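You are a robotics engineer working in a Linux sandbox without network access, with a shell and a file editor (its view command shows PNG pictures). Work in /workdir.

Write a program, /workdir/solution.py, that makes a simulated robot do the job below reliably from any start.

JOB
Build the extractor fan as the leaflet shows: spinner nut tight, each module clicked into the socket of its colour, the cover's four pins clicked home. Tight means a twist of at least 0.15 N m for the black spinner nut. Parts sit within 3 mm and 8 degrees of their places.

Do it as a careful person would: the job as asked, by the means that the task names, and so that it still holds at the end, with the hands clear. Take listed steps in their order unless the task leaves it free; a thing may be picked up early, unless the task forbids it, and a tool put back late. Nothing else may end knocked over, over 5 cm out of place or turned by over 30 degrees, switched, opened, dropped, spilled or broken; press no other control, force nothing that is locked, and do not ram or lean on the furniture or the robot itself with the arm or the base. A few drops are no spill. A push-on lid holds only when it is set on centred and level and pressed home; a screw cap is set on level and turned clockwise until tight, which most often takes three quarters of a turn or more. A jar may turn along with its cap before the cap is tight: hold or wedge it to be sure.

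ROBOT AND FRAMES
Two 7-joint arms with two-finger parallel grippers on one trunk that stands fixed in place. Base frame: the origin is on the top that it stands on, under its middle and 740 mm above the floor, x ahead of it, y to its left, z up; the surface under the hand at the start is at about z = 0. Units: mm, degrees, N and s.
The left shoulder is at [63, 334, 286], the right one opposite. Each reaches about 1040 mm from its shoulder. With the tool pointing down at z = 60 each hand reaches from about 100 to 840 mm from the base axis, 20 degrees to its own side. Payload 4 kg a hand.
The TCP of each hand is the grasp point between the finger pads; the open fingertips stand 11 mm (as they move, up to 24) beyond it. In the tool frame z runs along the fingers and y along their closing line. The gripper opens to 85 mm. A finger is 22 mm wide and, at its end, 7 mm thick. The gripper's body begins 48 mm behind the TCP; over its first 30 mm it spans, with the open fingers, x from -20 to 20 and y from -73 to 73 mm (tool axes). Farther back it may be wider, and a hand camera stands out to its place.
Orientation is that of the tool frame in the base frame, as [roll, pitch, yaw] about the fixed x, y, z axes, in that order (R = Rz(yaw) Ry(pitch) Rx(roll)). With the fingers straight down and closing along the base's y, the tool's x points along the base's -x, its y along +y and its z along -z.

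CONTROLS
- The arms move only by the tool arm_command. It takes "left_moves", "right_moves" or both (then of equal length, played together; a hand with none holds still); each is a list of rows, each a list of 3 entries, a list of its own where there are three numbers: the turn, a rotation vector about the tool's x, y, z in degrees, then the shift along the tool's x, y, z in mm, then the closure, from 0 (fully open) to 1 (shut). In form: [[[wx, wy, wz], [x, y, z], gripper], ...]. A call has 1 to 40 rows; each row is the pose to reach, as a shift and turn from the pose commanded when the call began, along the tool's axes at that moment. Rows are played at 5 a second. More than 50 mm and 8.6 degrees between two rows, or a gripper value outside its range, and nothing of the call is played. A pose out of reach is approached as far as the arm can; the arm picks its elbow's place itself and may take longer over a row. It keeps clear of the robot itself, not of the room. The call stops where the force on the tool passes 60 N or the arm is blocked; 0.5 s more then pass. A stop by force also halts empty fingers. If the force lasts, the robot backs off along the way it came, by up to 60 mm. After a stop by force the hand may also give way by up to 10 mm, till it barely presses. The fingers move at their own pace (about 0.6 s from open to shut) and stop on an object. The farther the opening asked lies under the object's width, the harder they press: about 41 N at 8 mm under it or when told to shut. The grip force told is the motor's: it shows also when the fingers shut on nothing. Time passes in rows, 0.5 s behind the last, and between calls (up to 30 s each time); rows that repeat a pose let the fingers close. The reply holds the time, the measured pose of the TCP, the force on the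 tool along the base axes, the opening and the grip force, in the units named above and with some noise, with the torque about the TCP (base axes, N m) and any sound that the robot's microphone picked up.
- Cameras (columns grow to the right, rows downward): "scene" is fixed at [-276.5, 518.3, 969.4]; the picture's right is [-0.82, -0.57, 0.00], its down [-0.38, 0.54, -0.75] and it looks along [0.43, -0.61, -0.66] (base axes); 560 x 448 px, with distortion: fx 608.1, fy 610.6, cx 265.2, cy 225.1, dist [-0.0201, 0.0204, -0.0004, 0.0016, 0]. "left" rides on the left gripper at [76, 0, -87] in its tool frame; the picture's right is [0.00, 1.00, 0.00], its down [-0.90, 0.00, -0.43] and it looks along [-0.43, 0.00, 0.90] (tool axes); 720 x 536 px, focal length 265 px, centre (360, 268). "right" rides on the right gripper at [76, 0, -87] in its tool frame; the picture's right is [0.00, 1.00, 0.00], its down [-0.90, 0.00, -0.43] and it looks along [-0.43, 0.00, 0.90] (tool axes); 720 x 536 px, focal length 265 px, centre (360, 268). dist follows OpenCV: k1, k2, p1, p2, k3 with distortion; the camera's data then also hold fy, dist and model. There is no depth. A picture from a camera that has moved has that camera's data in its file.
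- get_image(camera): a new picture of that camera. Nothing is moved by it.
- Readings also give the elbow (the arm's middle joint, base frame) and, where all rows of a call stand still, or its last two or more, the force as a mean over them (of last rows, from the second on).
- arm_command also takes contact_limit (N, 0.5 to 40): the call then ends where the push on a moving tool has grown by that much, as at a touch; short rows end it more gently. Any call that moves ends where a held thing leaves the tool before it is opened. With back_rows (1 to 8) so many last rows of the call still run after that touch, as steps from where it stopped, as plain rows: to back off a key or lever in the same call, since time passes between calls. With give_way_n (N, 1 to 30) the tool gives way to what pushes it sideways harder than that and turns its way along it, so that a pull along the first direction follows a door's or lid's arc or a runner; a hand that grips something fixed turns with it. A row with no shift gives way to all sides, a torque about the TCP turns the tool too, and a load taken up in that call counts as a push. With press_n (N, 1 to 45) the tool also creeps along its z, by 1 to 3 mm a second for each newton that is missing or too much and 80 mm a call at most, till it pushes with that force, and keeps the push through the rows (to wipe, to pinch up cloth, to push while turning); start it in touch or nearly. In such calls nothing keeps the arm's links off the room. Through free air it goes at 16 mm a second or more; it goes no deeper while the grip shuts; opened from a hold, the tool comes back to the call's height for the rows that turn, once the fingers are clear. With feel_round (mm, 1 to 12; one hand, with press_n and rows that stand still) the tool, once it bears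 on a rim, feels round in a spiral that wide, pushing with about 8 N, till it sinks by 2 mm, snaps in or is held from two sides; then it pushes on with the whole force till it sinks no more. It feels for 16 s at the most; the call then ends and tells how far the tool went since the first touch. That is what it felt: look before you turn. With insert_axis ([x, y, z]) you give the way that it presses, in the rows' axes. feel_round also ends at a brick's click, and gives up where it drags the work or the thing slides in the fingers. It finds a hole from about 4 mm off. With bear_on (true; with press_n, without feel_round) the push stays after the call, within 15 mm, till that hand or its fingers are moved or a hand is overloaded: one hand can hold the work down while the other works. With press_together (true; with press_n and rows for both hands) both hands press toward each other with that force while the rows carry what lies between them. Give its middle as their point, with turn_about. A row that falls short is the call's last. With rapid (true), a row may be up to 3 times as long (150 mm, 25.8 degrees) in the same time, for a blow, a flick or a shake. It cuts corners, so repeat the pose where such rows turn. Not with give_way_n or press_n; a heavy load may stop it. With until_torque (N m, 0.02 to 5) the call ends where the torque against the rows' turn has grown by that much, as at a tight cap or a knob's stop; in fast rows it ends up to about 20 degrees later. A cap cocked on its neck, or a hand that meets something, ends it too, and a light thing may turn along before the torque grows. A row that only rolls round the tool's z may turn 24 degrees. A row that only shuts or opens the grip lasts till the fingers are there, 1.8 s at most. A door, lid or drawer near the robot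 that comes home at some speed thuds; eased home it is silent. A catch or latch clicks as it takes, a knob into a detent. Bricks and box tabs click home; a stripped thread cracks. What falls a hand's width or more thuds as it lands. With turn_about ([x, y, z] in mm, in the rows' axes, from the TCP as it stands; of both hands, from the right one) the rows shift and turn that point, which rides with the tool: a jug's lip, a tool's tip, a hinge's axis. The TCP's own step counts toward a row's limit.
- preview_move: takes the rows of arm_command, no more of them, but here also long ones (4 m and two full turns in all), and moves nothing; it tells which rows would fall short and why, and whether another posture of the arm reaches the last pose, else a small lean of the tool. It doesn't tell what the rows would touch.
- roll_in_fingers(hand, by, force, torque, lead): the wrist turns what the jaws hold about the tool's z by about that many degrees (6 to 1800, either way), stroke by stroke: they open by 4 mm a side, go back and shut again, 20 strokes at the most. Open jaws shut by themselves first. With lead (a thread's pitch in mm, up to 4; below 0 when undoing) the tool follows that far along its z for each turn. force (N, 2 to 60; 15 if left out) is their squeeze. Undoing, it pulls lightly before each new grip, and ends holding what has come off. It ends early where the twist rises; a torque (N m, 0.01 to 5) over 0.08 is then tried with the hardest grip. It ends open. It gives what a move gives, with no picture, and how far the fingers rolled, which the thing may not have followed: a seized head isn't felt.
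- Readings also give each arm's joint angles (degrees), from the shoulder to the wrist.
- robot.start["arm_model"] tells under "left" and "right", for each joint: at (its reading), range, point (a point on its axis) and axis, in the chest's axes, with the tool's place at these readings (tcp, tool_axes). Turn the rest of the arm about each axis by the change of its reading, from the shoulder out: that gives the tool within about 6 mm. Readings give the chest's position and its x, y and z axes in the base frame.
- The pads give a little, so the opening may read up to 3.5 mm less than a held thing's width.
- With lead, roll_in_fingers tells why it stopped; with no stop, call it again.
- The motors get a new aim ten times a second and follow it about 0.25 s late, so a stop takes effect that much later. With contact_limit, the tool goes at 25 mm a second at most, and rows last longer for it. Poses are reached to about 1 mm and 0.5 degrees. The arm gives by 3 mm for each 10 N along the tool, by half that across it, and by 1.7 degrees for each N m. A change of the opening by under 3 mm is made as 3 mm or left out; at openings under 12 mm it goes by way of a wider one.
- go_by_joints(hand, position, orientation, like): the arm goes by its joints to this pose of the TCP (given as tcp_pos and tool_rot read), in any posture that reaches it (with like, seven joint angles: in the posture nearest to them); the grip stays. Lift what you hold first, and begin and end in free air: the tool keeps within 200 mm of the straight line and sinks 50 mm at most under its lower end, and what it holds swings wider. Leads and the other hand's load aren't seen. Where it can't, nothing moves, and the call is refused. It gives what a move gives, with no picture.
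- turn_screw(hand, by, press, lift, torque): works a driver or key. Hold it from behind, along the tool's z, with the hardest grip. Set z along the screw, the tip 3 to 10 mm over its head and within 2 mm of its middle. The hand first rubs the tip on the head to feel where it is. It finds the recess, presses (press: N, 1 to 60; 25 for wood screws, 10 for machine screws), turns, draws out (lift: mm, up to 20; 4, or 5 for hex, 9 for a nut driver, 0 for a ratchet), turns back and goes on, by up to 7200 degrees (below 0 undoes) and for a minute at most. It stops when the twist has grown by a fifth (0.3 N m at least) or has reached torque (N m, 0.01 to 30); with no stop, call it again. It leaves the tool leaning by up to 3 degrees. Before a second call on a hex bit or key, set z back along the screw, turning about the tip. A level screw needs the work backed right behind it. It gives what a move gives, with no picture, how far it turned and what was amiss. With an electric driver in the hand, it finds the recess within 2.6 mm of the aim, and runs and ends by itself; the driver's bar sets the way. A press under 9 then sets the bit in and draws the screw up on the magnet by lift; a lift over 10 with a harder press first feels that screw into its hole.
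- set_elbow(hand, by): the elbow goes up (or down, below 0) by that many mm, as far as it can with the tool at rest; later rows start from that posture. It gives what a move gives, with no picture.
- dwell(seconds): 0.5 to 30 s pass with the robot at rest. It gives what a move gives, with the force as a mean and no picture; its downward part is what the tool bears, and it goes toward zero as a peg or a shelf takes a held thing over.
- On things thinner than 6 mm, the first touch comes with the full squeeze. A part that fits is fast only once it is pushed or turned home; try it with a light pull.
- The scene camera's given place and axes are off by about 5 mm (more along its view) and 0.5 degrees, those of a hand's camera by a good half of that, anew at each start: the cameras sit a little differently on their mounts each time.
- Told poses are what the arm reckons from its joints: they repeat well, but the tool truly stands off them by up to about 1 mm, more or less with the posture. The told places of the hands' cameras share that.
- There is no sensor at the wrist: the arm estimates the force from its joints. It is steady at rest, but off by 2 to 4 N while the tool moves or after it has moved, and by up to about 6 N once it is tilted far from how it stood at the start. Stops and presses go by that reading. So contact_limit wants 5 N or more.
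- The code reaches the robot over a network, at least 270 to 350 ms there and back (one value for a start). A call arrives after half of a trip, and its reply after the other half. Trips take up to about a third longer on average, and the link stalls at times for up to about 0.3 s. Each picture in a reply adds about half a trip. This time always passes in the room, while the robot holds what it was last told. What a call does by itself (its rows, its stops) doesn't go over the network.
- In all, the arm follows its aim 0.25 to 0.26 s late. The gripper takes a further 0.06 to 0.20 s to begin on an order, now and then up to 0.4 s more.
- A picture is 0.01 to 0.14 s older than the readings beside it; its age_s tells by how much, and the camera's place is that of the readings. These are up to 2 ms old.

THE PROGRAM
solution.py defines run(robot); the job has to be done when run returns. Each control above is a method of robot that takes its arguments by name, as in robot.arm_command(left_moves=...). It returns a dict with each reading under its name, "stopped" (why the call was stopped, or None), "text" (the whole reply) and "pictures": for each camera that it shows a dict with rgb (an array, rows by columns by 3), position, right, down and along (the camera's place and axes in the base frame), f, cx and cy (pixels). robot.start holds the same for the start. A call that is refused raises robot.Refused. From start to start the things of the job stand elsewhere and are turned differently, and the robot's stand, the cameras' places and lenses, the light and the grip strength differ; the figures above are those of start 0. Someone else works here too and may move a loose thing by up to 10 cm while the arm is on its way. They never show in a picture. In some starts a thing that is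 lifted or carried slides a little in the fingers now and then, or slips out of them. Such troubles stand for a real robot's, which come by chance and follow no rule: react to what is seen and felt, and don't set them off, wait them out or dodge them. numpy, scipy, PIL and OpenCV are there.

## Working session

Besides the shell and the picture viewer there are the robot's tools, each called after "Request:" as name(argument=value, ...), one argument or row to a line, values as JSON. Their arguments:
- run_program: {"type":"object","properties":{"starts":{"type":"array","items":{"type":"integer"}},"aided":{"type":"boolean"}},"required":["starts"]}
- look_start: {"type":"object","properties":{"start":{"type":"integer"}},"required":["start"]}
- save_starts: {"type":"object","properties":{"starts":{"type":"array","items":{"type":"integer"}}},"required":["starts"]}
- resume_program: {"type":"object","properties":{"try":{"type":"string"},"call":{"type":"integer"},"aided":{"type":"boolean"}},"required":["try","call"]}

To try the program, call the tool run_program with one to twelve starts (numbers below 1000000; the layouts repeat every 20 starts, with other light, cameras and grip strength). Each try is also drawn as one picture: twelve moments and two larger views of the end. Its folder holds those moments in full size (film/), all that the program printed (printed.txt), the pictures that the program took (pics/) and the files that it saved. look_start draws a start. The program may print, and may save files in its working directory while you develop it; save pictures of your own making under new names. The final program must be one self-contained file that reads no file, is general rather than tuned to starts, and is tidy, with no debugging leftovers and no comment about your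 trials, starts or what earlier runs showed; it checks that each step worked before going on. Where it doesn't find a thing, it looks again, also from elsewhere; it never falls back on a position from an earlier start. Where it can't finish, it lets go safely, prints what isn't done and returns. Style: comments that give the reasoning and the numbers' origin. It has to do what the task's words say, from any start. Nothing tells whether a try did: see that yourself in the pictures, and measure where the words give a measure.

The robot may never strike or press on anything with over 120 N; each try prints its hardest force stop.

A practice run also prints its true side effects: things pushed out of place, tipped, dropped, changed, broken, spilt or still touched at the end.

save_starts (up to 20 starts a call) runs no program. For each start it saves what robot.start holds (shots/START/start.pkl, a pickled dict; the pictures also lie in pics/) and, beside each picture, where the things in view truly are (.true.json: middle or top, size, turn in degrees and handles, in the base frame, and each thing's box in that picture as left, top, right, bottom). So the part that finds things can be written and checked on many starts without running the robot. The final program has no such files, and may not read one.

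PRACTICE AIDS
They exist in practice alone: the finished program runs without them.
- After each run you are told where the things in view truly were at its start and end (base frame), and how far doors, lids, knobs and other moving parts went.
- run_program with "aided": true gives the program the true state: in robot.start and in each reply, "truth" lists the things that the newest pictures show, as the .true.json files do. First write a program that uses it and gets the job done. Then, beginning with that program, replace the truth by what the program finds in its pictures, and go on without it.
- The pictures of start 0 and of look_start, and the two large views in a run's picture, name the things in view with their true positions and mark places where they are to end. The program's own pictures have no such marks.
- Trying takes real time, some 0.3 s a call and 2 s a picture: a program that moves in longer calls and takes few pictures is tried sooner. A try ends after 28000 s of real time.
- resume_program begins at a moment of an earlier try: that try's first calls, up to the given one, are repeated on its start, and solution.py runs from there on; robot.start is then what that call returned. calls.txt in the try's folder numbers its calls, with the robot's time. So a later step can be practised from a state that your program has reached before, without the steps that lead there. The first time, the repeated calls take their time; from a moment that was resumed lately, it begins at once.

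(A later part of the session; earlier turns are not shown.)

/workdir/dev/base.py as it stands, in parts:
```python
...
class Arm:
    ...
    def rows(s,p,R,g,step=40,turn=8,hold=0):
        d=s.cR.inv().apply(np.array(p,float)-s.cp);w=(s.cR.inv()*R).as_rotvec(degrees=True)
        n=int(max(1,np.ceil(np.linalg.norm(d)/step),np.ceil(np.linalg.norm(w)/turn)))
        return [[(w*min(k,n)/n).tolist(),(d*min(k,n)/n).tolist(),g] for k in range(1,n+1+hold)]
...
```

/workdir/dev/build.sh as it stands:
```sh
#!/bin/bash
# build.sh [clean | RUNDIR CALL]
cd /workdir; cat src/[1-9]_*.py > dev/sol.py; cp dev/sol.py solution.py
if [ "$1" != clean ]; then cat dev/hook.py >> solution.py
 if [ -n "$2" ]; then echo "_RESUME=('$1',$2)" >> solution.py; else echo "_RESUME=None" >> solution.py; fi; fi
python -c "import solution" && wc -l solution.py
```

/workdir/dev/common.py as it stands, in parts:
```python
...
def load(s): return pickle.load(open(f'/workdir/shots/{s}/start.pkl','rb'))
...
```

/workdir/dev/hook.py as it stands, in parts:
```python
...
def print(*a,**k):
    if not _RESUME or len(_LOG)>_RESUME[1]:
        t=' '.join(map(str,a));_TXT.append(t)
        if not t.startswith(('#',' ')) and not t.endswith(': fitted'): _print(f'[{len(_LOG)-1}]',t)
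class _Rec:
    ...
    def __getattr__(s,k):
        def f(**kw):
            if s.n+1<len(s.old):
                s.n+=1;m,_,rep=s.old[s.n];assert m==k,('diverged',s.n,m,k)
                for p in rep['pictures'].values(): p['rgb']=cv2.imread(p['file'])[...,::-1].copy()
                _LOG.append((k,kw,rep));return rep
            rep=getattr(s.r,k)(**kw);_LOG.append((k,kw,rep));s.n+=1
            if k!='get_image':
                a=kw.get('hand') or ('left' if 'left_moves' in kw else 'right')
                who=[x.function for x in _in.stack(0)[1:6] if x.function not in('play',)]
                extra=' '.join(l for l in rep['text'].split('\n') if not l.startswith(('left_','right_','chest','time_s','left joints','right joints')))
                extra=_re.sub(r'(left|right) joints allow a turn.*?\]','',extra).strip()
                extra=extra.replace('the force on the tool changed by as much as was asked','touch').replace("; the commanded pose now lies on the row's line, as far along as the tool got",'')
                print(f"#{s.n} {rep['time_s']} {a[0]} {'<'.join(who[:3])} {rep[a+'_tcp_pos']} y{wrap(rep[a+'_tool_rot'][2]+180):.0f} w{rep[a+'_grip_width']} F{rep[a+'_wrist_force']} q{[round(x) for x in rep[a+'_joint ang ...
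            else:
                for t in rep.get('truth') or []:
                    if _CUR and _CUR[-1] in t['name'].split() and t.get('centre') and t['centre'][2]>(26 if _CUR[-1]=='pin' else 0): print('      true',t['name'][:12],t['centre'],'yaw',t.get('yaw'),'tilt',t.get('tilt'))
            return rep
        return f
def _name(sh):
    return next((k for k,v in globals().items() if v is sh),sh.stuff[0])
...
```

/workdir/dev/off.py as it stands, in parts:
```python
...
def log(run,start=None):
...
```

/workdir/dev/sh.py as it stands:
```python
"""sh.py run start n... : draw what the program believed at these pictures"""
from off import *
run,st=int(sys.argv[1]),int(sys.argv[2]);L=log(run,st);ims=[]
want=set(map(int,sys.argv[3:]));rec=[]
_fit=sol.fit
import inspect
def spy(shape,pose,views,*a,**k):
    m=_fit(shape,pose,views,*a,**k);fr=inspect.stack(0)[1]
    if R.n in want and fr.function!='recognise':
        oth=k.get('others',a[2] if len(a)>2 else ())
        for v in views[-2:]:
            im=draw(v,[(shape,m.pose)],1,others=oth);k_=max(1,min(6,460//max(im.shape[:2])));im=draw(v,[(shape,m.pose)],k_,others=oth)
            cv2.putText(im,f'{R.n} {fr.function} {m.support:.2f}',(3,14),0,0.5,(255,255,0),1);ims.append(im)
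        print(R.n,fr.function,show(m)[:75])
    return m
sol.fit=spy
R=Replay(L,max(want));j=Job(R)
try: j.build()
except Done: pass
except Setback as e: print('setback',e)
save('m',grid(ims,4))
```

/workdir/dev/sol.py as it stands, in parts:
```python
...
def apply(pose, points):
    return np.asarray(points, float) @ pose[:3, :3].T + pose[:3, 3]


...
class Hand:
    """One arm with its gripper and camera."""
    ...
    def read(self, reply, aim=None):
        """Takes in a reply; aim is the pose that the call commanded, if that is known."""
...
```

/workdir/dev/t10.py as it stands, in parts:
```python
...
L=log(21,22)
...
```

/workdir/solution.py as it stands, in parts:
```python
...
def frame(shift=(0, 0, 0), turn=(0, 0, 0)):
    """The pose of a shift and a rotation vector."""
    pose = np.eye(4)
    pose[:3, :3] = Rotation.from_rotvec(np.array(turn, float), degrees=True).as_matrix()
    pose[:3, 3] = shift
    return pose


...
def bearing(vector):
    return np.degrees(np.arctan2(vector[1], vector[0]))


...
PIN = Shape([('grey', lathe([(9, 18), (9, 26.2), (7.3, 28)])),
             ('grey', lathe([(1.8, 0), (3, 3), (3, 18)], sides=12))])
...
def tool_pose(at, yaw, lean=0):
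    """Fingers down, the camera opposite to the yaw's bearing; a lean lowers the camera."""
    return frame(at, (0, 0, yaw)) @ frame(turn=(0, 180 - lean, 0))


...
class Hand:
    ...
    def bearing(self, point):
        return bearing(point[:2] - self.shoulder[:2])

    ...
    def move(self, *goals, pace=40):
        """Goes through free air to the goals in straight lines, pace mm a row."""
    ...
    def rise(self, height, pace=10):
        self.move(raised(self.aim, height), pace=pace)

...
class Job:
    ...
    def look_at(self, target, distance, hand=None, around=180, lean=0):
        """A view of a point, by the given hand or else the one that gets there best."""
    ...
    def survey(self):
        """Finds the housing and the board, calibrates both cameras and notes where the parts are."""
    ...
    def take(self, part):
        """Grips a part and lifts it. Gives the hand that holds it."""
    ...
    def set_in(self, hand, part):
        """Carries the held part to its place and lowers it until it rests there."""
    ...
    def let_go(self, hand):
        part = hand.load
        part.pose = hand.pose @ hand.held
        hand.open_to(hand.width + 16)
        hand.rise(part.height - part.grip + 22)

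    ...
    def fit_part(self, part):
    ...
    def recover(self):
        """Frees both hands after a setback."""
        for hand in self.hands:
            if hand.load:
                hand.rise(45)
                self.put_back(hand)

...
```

```bash
cd /workdir && for s in 0 1 2 3 4 5 6 7; do echo "start $s"; grep "check_load" runs/022_start$s/log.txt | awk 'NR%2==1{a=$0;sa=$6;next}{ if (($6>sa+0.08)||sa<0.66) print a "\n" $0}' | cut -c18-125; done; python - <<'E'
import pickle
st=pickle.load(open('/workdir/shots/0/start.pkl','rb'))
for k,v in st['arm_model']['right'].items(): print(k,v)
E
```

```text
start 0
 red n139 sup 0.82 shown 0.62 at [ 207.8 -263.8   73.7] yaw -0.6 tilt 0.3 moved [-0.1  0.5  0.1]
 red n139 sup 0.90 shown 0.63 at [ 207.5 -264.    75.4] yaw -0.7 tilt 5.6 moved [-0.5  0.4  1.7]
 red n141 sup 0.72 shown 0.62 at [ 208.3 -264.9   66. ] yaw -0.8 tilt 0.3 moved [-0.  -0.5 -0.2]
 red n141 sup 0.81 shown 0.63 at [ 208.1 -264.8   67.2] yaw -0.8 tilt 5.1 moved [-0.2 -0.5  1. ]
 green n164 sup 0.65 shown 0.63 at [ 324.6 -266.3   66. ] yaw 0.0 tilt 0.2 moved [0.5 0.4 0. ]
 green n164 sup 0.73 shown 0.79 at [ 324.7 -266.1   67. ] yaw 0.1 tilt 3.9 moved [0.7 0.5 1. ]
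start 1
start 2
start 3
 red n135 sup 0.63 shown 0.63 at [ 204.9 -259.5   66.1] yaw -185.4 tilt 0.2 moved [ 0.2  0.  -0. ]
 red n135 sup 0.70 shown 0.63 at [ 204.9 -259.2   66.5] yaw -185.4 tilt 3.4 moved [0.1 0.3 0.4]
 orange n189 sup 0.68 shown 0.61 at [ 214.1 -150.1   66. ] yaw -4.9 tilt 0.0 moved [0.2 0.2 0.1]
 orange n189 sup 0.81 shown 0.63 at [ 214.3 -150.3   67.2] yaw -4.7 tilt 4.0 moved [0.4 0.  1.3]
 PIN n283 sup 0.62 shown 0.65 at [ 273.1 -143.2   96.6] yaw 38.8 tilt 0.2 moved [0.4 0.1 0. ]
 PIN n283 sup 0.79 shown 0.66 at [ 275.7 -147.5   97.4] yaw 36.3 tilt 12.2 moved [ 3.  -4.2  0.8]
 PIN n289 sup 0.70 shown 0.63 at [ 272.7 -142.4   96.2] yaw 41.0 tilt 0.3 moved [-0.3 -0.   0. ]
 PIN n289 sup 0.87 shown 0.64 at [ 270.1 -138.5   95.1] yaw 41.4 tilt 9.7 moved [-2.9  3.9 -1.1]
start 4
 orange n183 sup 0.75 shown 0.61 at [ 208.2 -153.7   74.5] yaw -1.5 tilt 0.1 moved [-0.3 -0.  -0.1]
 orange n183 sup 0.85 shown 0.61 at [ 208.1 -153.4   74.5] yaw -1.5 tilt 2.0 moved [-0.4  0.3 -0. ]
 blue n200 sup 0.72 shown 0.61 at [ 324.2 -154.5   74.8] yaw -1.0 tilt 0.3 moved [ 0.2  0.  -0.1]
 blue n200 sup 0.81 shown 0.60 at [ 324.1 -154.1   75.2] yaw -1.1 tilt 3.8 moved [0.  0.5 0.3]
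 PIN n247 sup 0.63 shown 0.63 at [ 332.3 -211.2   97.7] yaw 41.5 tilt 0.3 moved [ 0.6  0.1 -0. ]
 PIN n247 sup 0.73 shown 0.64 at [ 334.7 -215.9   98.5] yaw 41.7 tilt 13.9 moved [ 3.1 -4.5  0.7]
start 5
 green n159 sup 0.65 shown 0.62 at [ 322.3 -268.7   73.7] yaw -1.8 tilt 0.2 moved [ 0.3 -0.2 -0.2]
 green n159 sup 0.85 shown 0.62 at [ 322.7 -268.2   74.4] yaw -1.7 tilt 5.2 moved [0.7 0.3 0.5]
 PIN n256 sup 0.79 shown 0.70 at [ 333.8 -212.4   98.3] yaw 57.3 tilt 0.1 moved [ 0.3  0.1 -0.1]
 PIN n256 sup 0.88 shown 0.69 at [ 334.9 -211.8   99.6] yaw 56.7 tilt 1.9 moved [1.3 0.7 1.3]
 PIN n302 sup 0.90 shown 0.66 at [ 200.3 -206.9  104.6] yaw 27.3 tilt 0.2 moved [-0.1  0.3  0.1]
 PIN n302 sup 1.00 shown 0.63 at [ 200.5 -208.1  105.6] yaw 27.5 tilt 2.0 moved [ 0.1 -0.9  1. ]
 PIN n304 sup 0.78 shown 0.66 at [ 201.2 -208.    97.2] yaw 27.4 tilt 0.2 moved [-0.  -0.1  0. ]
 PIN n304 sup 0.87 shown 0.64 at [ 201.4 -208.8   98. ] yaw 27.1 tilt 1.0 moved [ 0.2 -0.9  0.8]
start 6
start 7
 green n158 sup 0.68 shown 0.61 at [ 324.3 -266.6   66.5] yaw -0.2 tilt 0.2 moved [ 0.2  0.  -0.1]
 green n158 sup 0.83 shown 0.62 at [ 324.1 -266.6   68.4] yaw -0.5 tilt 6.4 moved [-0.   0.1  1.9]
 orange n189 sup 0.75 shown 0.60 at [ 210.5 -152.7   66.3] yaw -1.3 tilt 0.1 moved [ 0.1 -0.5 -0.1]
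 orange n189 sup 0.86 shown 0.62 at [ 210.8 -152.9   67.3] yaw -1.0 tilt 2.5 moved [ 0.5 -0.7  0.9]
 blue n209 sup 0.65 shown 0.60 at [ 325.3 -153.9   74.8] yaw -0.9 tilt 0.4 moved [0.  0.4 0.1]
 blue n209 sup 0.70 shown 0.60 at [ 325.4 -153.7   74.8] yaw -0.8 tilt 0.7 moved [0.1 0.6 0.1]
at [-0.12, 6.54, 32.18, 87.23, -3.48, 87.24, -147.72]
range [[-175.0, 175.0], [-126.0, 126.0], [-175.0, 175.0], [2.0, 145.0], [-175.0, 175.0], [-117.0, 117.0], [-175.0, 175.0]]
point [[60.0, -330.0, -128.3], [60.0, -335.4, 0.0], [83.9, -341.8, 209.0], [111.3, -336.5, 417.7], [290.6, -442.3, 407.2], [380.2, -498.7, 402.1], [380.3, -498.5, 234.7]]
axis [[0.0, 0.0, 1.0], [0.0021, 1.0, 0.0], [-0.1139, 0.0002, -0.9935], [0.5309, 0.8453, -0.0607], [-0.8443, 0.5337, 0.0482], [0.5343, 0.8453, 0.0], [0.0, 0.0, 1.0]]
slides [False, False, False, False, False, False, False]
tcp [380.2, -498.5, 92.6]
tool_axes [[-1.0, 0.0003, 0.0], [0.0003, 1.0, 0.0], [0.0, 0.0, -1.0]]
```

View /workdir/runs/022_start0/film.png

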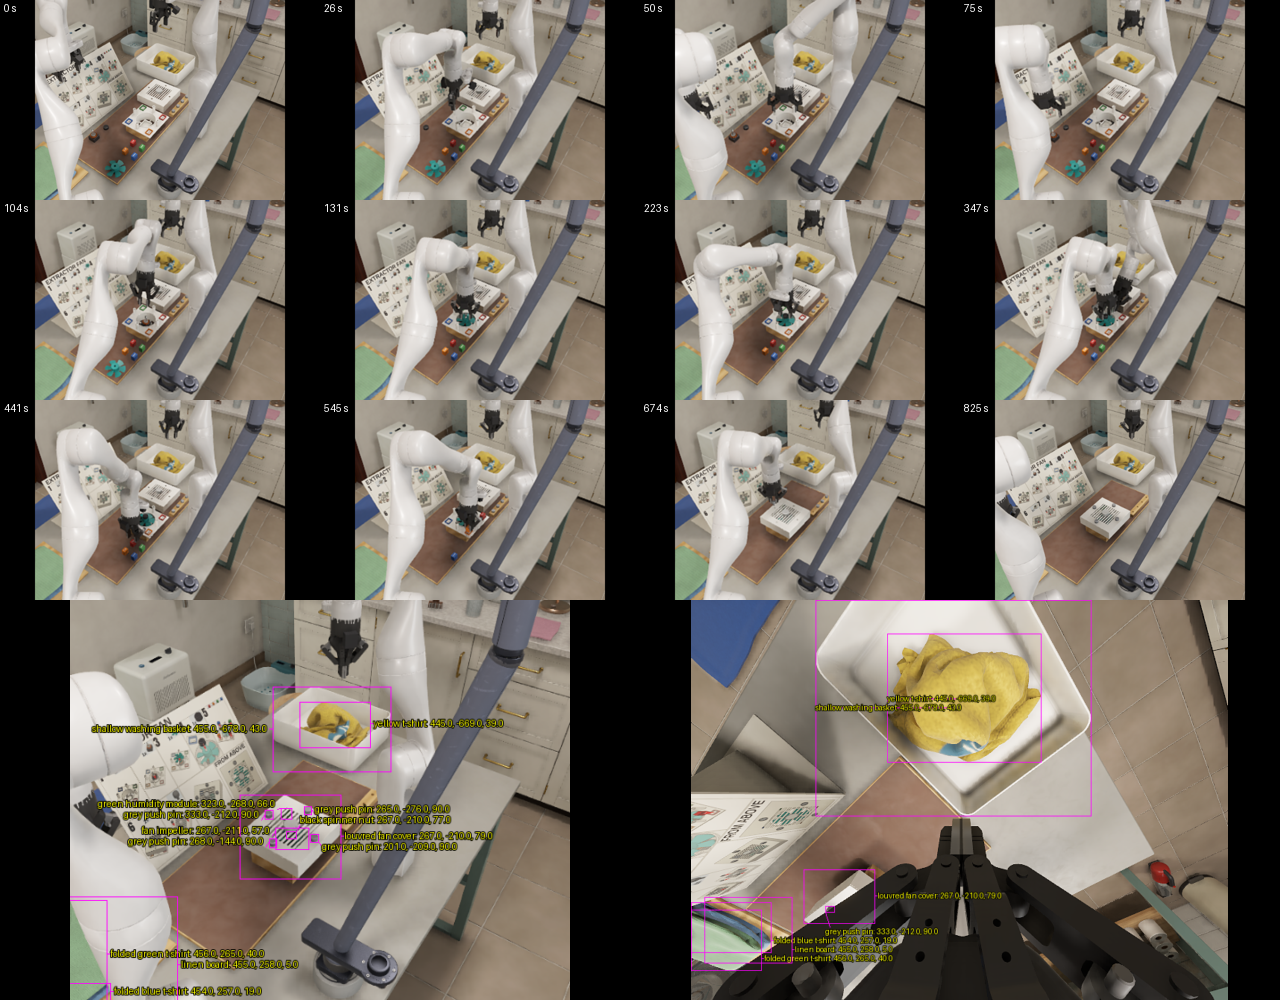

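```bash
cd /workdir/dev && cat > slide.py <<'E'
"""true offset of the held part in the hand, per carry"""
from off import *
run=int(sys.argv[1])
for d in sorted(glob.glob(f'/workdir/runs/{run:03d}_start*'),key=lambda d:int(d.split('start')[-1])):
    st=int(d.split('start')[-1]);L=log(run,st);last=L[0][2];out=[]
    for n,(k,kw,rep) in enumerate(L):
        if k!='get_image': last=rep;continue
        s=kw['camera']
        if last[s+'_finger_force']<10 or last[s+'_grip_width']<3: continue
        h=Hand.__new__(Hand);h.side=s;h.heard='';h.read(last)
        for t in rep.get('truth') or []:
            if not t.get('centre'): continue
            c=apply(inv(h.pose),t['centre'])
            if norm(c[:2])<12 and 0<c[2]<45 and 'housing' not in t['name'] and t['centre'][2]>60: out.append(f"{t['name'].split()[-2][:3]}{t['name'].split()[-1][:3]}:{c[0]:.0f},{c[2]:.0f},t{t.get('tilt')}")
    print(st,' '.join(out))
E
python slide.py 22 | cut -c1-700; python sh.py 22 3 135 189 283 289 | tail -3
```

```text
0 fanmot:-0,28,t0 fanmot:-0,27,t0 fanimp:-1,26,t0 fanimp:-1,26,t0 spinut:-0,18,t0 spinut:1,18,t0 fusmod:1,21,t0 fusmod:1,21,t0 hummod:1,23,t0 hummod:1,22,t0 termod:1,22,t0 termod:0,23,t0 timmod:0,22,t0 timmod:-0,21,t0 fancov:-2,39,t0 fancov:-1,39,t0 puspin:-5,29,t0 puspin:-5,28,t0 puspin:4,29,t1 puspin:5,29,t0 puspin:-5,30,t0 puspin:-5,30,t0 puspin:6,31,t2 puspin:6,31,t2
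1 fanmot:0,27,t0 fanmot:0,27,t0 fanimp:-0,26,t0 fanimp:1,26,t0 spinut:-0,18,t0 spinut:-0,18,t0 fusmod:1,22,t0 fusmod:-0,23,t0
2 fanmot:0,29,t0 fanmot:1,29,t0 fanimp:-0,26,t0 fanimp:-0,26,t0 spinut:1,18,t0 spinut:1,18,t0
3 fanmot:1,27,t0 fanmot:1,27,t0 fanimp:1,25,t0 fanimp:1,25,t0 spinut:1,17,t0 spinut:1,18,t0 fusmod:1,22,t0 fusmod:1,22,t0 hummod:1,22,t0 hummod:1,22,t0 termod:1,22,t0 termod:0,22,t0 timmod:1,22,t0 timmod:1,22,t0 fancov:1,38,t0 fancov:0,39,t0 puspin:-4,30,t0 puspin:-4,30,t1 puspin:-4,29,t0 puspin:-4,29,t1 puspin:-5,30,t13 puspin:-5,30,t13 puspin:5,30,t0 puspin:6,30,t1 puspin:7,31,t1 puspin:7,31,t1
4 fanmot:1,28,t0 fanmot:0,28,t0 fanimp:-0,26,t0 fanimp:0,26,t0 spinut:0,18,t0 spinut:0,18,t0 fusmod:1,22,t0 fusmod:0,23,t0 hummod:0,23,t0 hummod:1,22,t0 termod:0,23,t0 termod:1,22,t0 timmod:1,23,t0 timmod:1,22,t0 fancov:1,39,t0 fancov:1,39,t0 puspin:-6,31,t0 puspin:-6,30,t0 puspin:5,30,t4 puspin:5,30,t2 puspin:4,30,t2 puspin:4,30,t2 puspin:-5,30,t0 puspin:-5,30,t0
5 fanmot:-1,27,t0 fanmot:-1,27,t0 fanimp:-1,25,t0 fanimp:-1,26,t0 spinut:-0,17,t0 spinut:-0,17,t0 fusmod:0,22,t0 fusmod:0,22,t0 hummod:-0,23,t0 hummod:-1,23,t5 termod:-1,22,t0 termod:-1,22,t0 timmod:-1,22,t0 timmod:-1,23,t0 fancov:-1,39,t0 fancov:-1,39,t0 puspin:5,31,t1 puspin:5,32,t0 puspin:-5,30,t0 puspin:-6,29,t0 puspin:-6,29,t0 puspin:-6,30,t0 puspin:4,32,t0 puspin:4,31,t1
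6 fanmot:1,28,t0 fanmot:-0,28,t0 fanimp:-0,27,t0 fanimp:-0,27,t0 spinut:-1,19,t0 spinut:-0,19,t0 fusmod:1,22,t0 fusmod:-0,22,t0
7 fanmot:1,27,t0 fanmot:0,27,t0 fanimp:-0,25,t0 fanimp:-0,26,t0 spinut:-0,17,t0 spinut:0,16,t0 fusmod:1,23,t0 fusmod:1,23,t0 hummod:0,23,t0 hummod:0,23,t0 termod:-0,23,t0 termod:0,23,t0 timmod:0,23,t0 timmod:-0,23,t0 fancov:0,39,t0 fancov:-1,39,t0 puspin:-6,30,t0 puspin:-6,29,t0 puspin:-5,31,t0 puspin:-5,31,t0 puspin:4,31,t0 puspin:3,31,t0 puspin:6,31,t0 puspin:6,31,t1
289 check_load sup 0.70 shown 0.63 at [ 272.7 -142.4   96.2] yaw 41.0 tilt 0.3 mount [-0. 
289 check_load sup 0.87 shown 0.64 at [ 270.1 -138.5   95.1] yaw 41.4 tilt 9.7 mount [-0. 
289 track sup 0.91 shown 0.67 at [ 267.2 -208.8   48.3] yaw -4.9 tilt 0.1 mount [ 0. 
```

View /workdir/v/m.png

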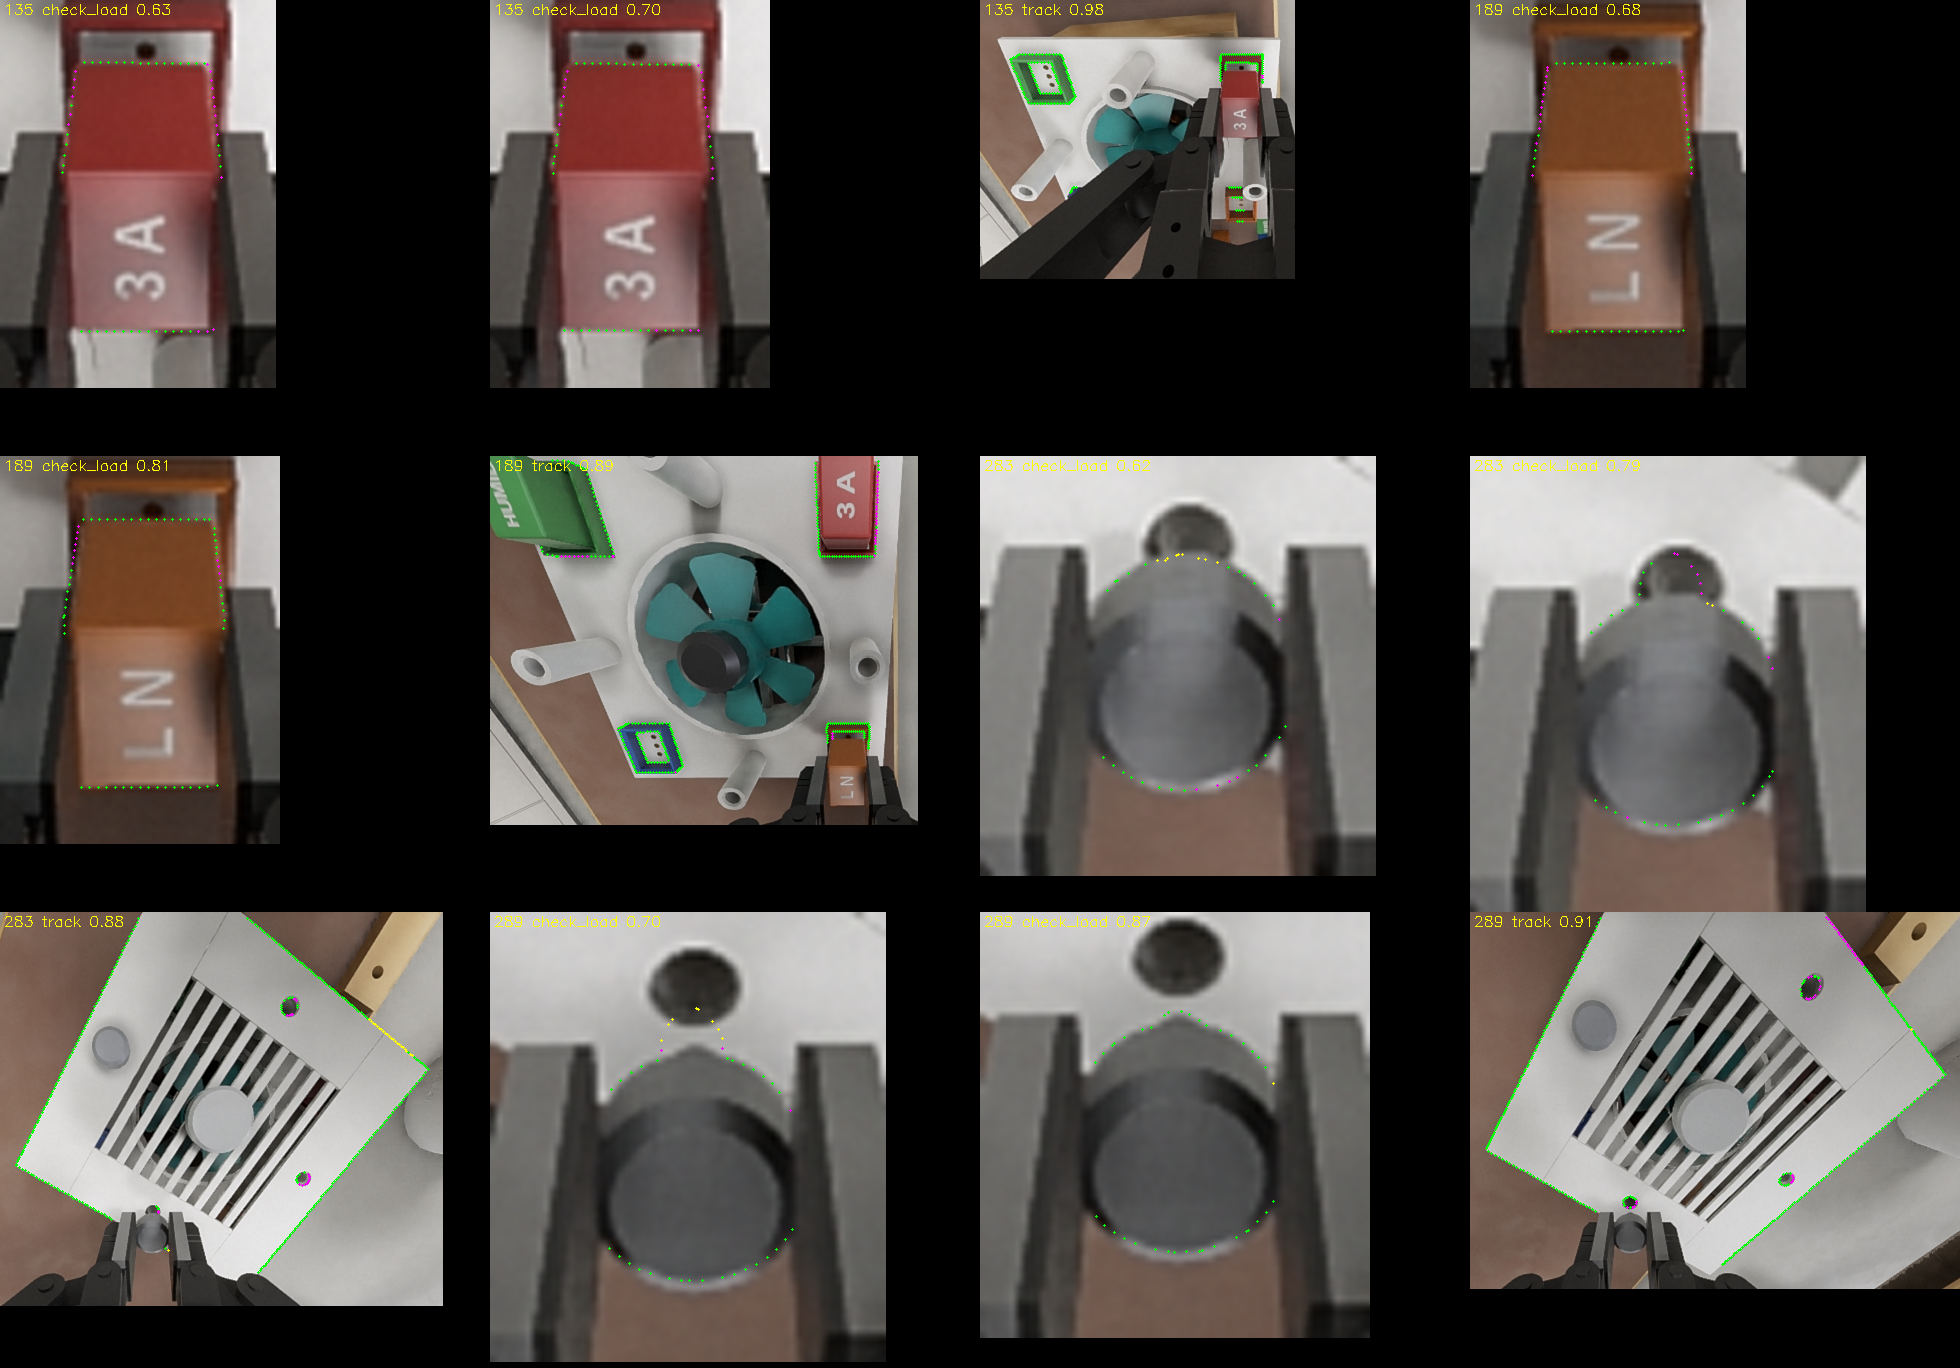

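```bash
cd /workdir && python - <<'E'
def sub(p,a,b,n=1):
    s=open(p).read();assert s.count(a)>=1,(p,a);open(p,'w').write(s.replace(a,b) if n==0 else s.replace(a,b,n))
sub('dev/hook.py','''            rep=getattr(s.r,k)(**kw);_LOG''','''            rep=_inject(s.r,k,kw);_LOG''')
sub('dev/hook.py','''def _name(sh):''','''_DROP={};_JOB=[];_ji=Job.__init__
def _init(self,r): _JOB.append(self);_ji(self,r)
Job.__init__=_init
def _inject(r,k,kw):
    """recovery practice: open the fingers after so many carried rows"""
    if k=='arm_command' and len(kw)==1:
        (key,rows),=kw.items();h=_JOB[0].hands[key[0]=='r']
        if h.load and h.load.name in _DROP and rows[0][2]>0.99:
            left=_DROP[h.load.name];_DROP[h.load.name]-=len(rows)
            if left<len(rows):
                del _DROP[h.load.name];o=max(0,1-(h.width+10)/85)
                rep=r.arm_command(**{key:rows[:left]+[[a,b,o] for a,b,_ in (rows+rows[-1:]*4)[left:left+3]]})
                rep=r.arm_command(**{key:[[[0,0,0],[0,0,0],1.0]]*5})
                print('drop',h.load.name,'at',np.round(rep[h.side+'_tcp_pos']))
                return {**rep,'stopped':'the held thing left the tool'}
    return getattr(r,k)(**kw)
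def _name(sh):''')
E
cat > dev/exp_drop.py <<'E'
import random
def _build(self):
    self.survey();P={p.name.split()[0] if p.shape is not PIN else p.name:p for p in self.parts}
    plan=random.choice('ABBC');print('plan',plan)
    first,drops={'A':(['motor','impeller'],['nut','red','green','orange','blue']),'B':(['cover'],['pin 1','pin 2','pin 3','pin 4']),'C':([],['red','green','orange','blue','nut','impeller','motor','cover'])}[plan]
    for n in first:
        for _ in range(3):
            try: self.fit_part(P[n]);break
            except Setback as e: print(e);self.recover()
    for n in drops:
        part=P[n];_CUR.append(part.name.split()[0])
        try:
            tilt=plan=='C' and n not in('cover','impeller')
            if not tilt: _DROP[part.name]=random.randint(3,26)
            hand=self.take(part)
            if tilt:
                hand.rise(60,25);at=np.array([random.uniform(280,400),random.uniform(-60,60),130])
                hand.move(tool_pose(at,hand.bearing(at)+180,-random.uniform(30,55)));_DROP[part.name]=0;hand.rise(1)
            self.set_in(hand,part);print('no drop');self.let_go(hand);part.seat=inv(self.housing)@part.pose
        except Setback as e:
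            print(e)
            if 'slipped' not in str(e): self.recover();continue
            at=np.r_[part.pose[:2,3],30];part.pose=None;hand=min(self.hands,key=lambda h:norm(h.pose[:2,3]-at[:2]))
            try:
                hand.rise(40,25)
                for a in (180,100,260):
                    self.look_at(at,250,around=a)
                print('views',part.name,len(_LOG)-1)
            except Setback as e: print(e)
            part.seat=None;part.pose=frame((0,900,0))
Job.build=_build
E
dev/build.sh && cat dev/exp_drop.py >> solution.py && python -c "import solution"
```

```text
1161 solution.py
```

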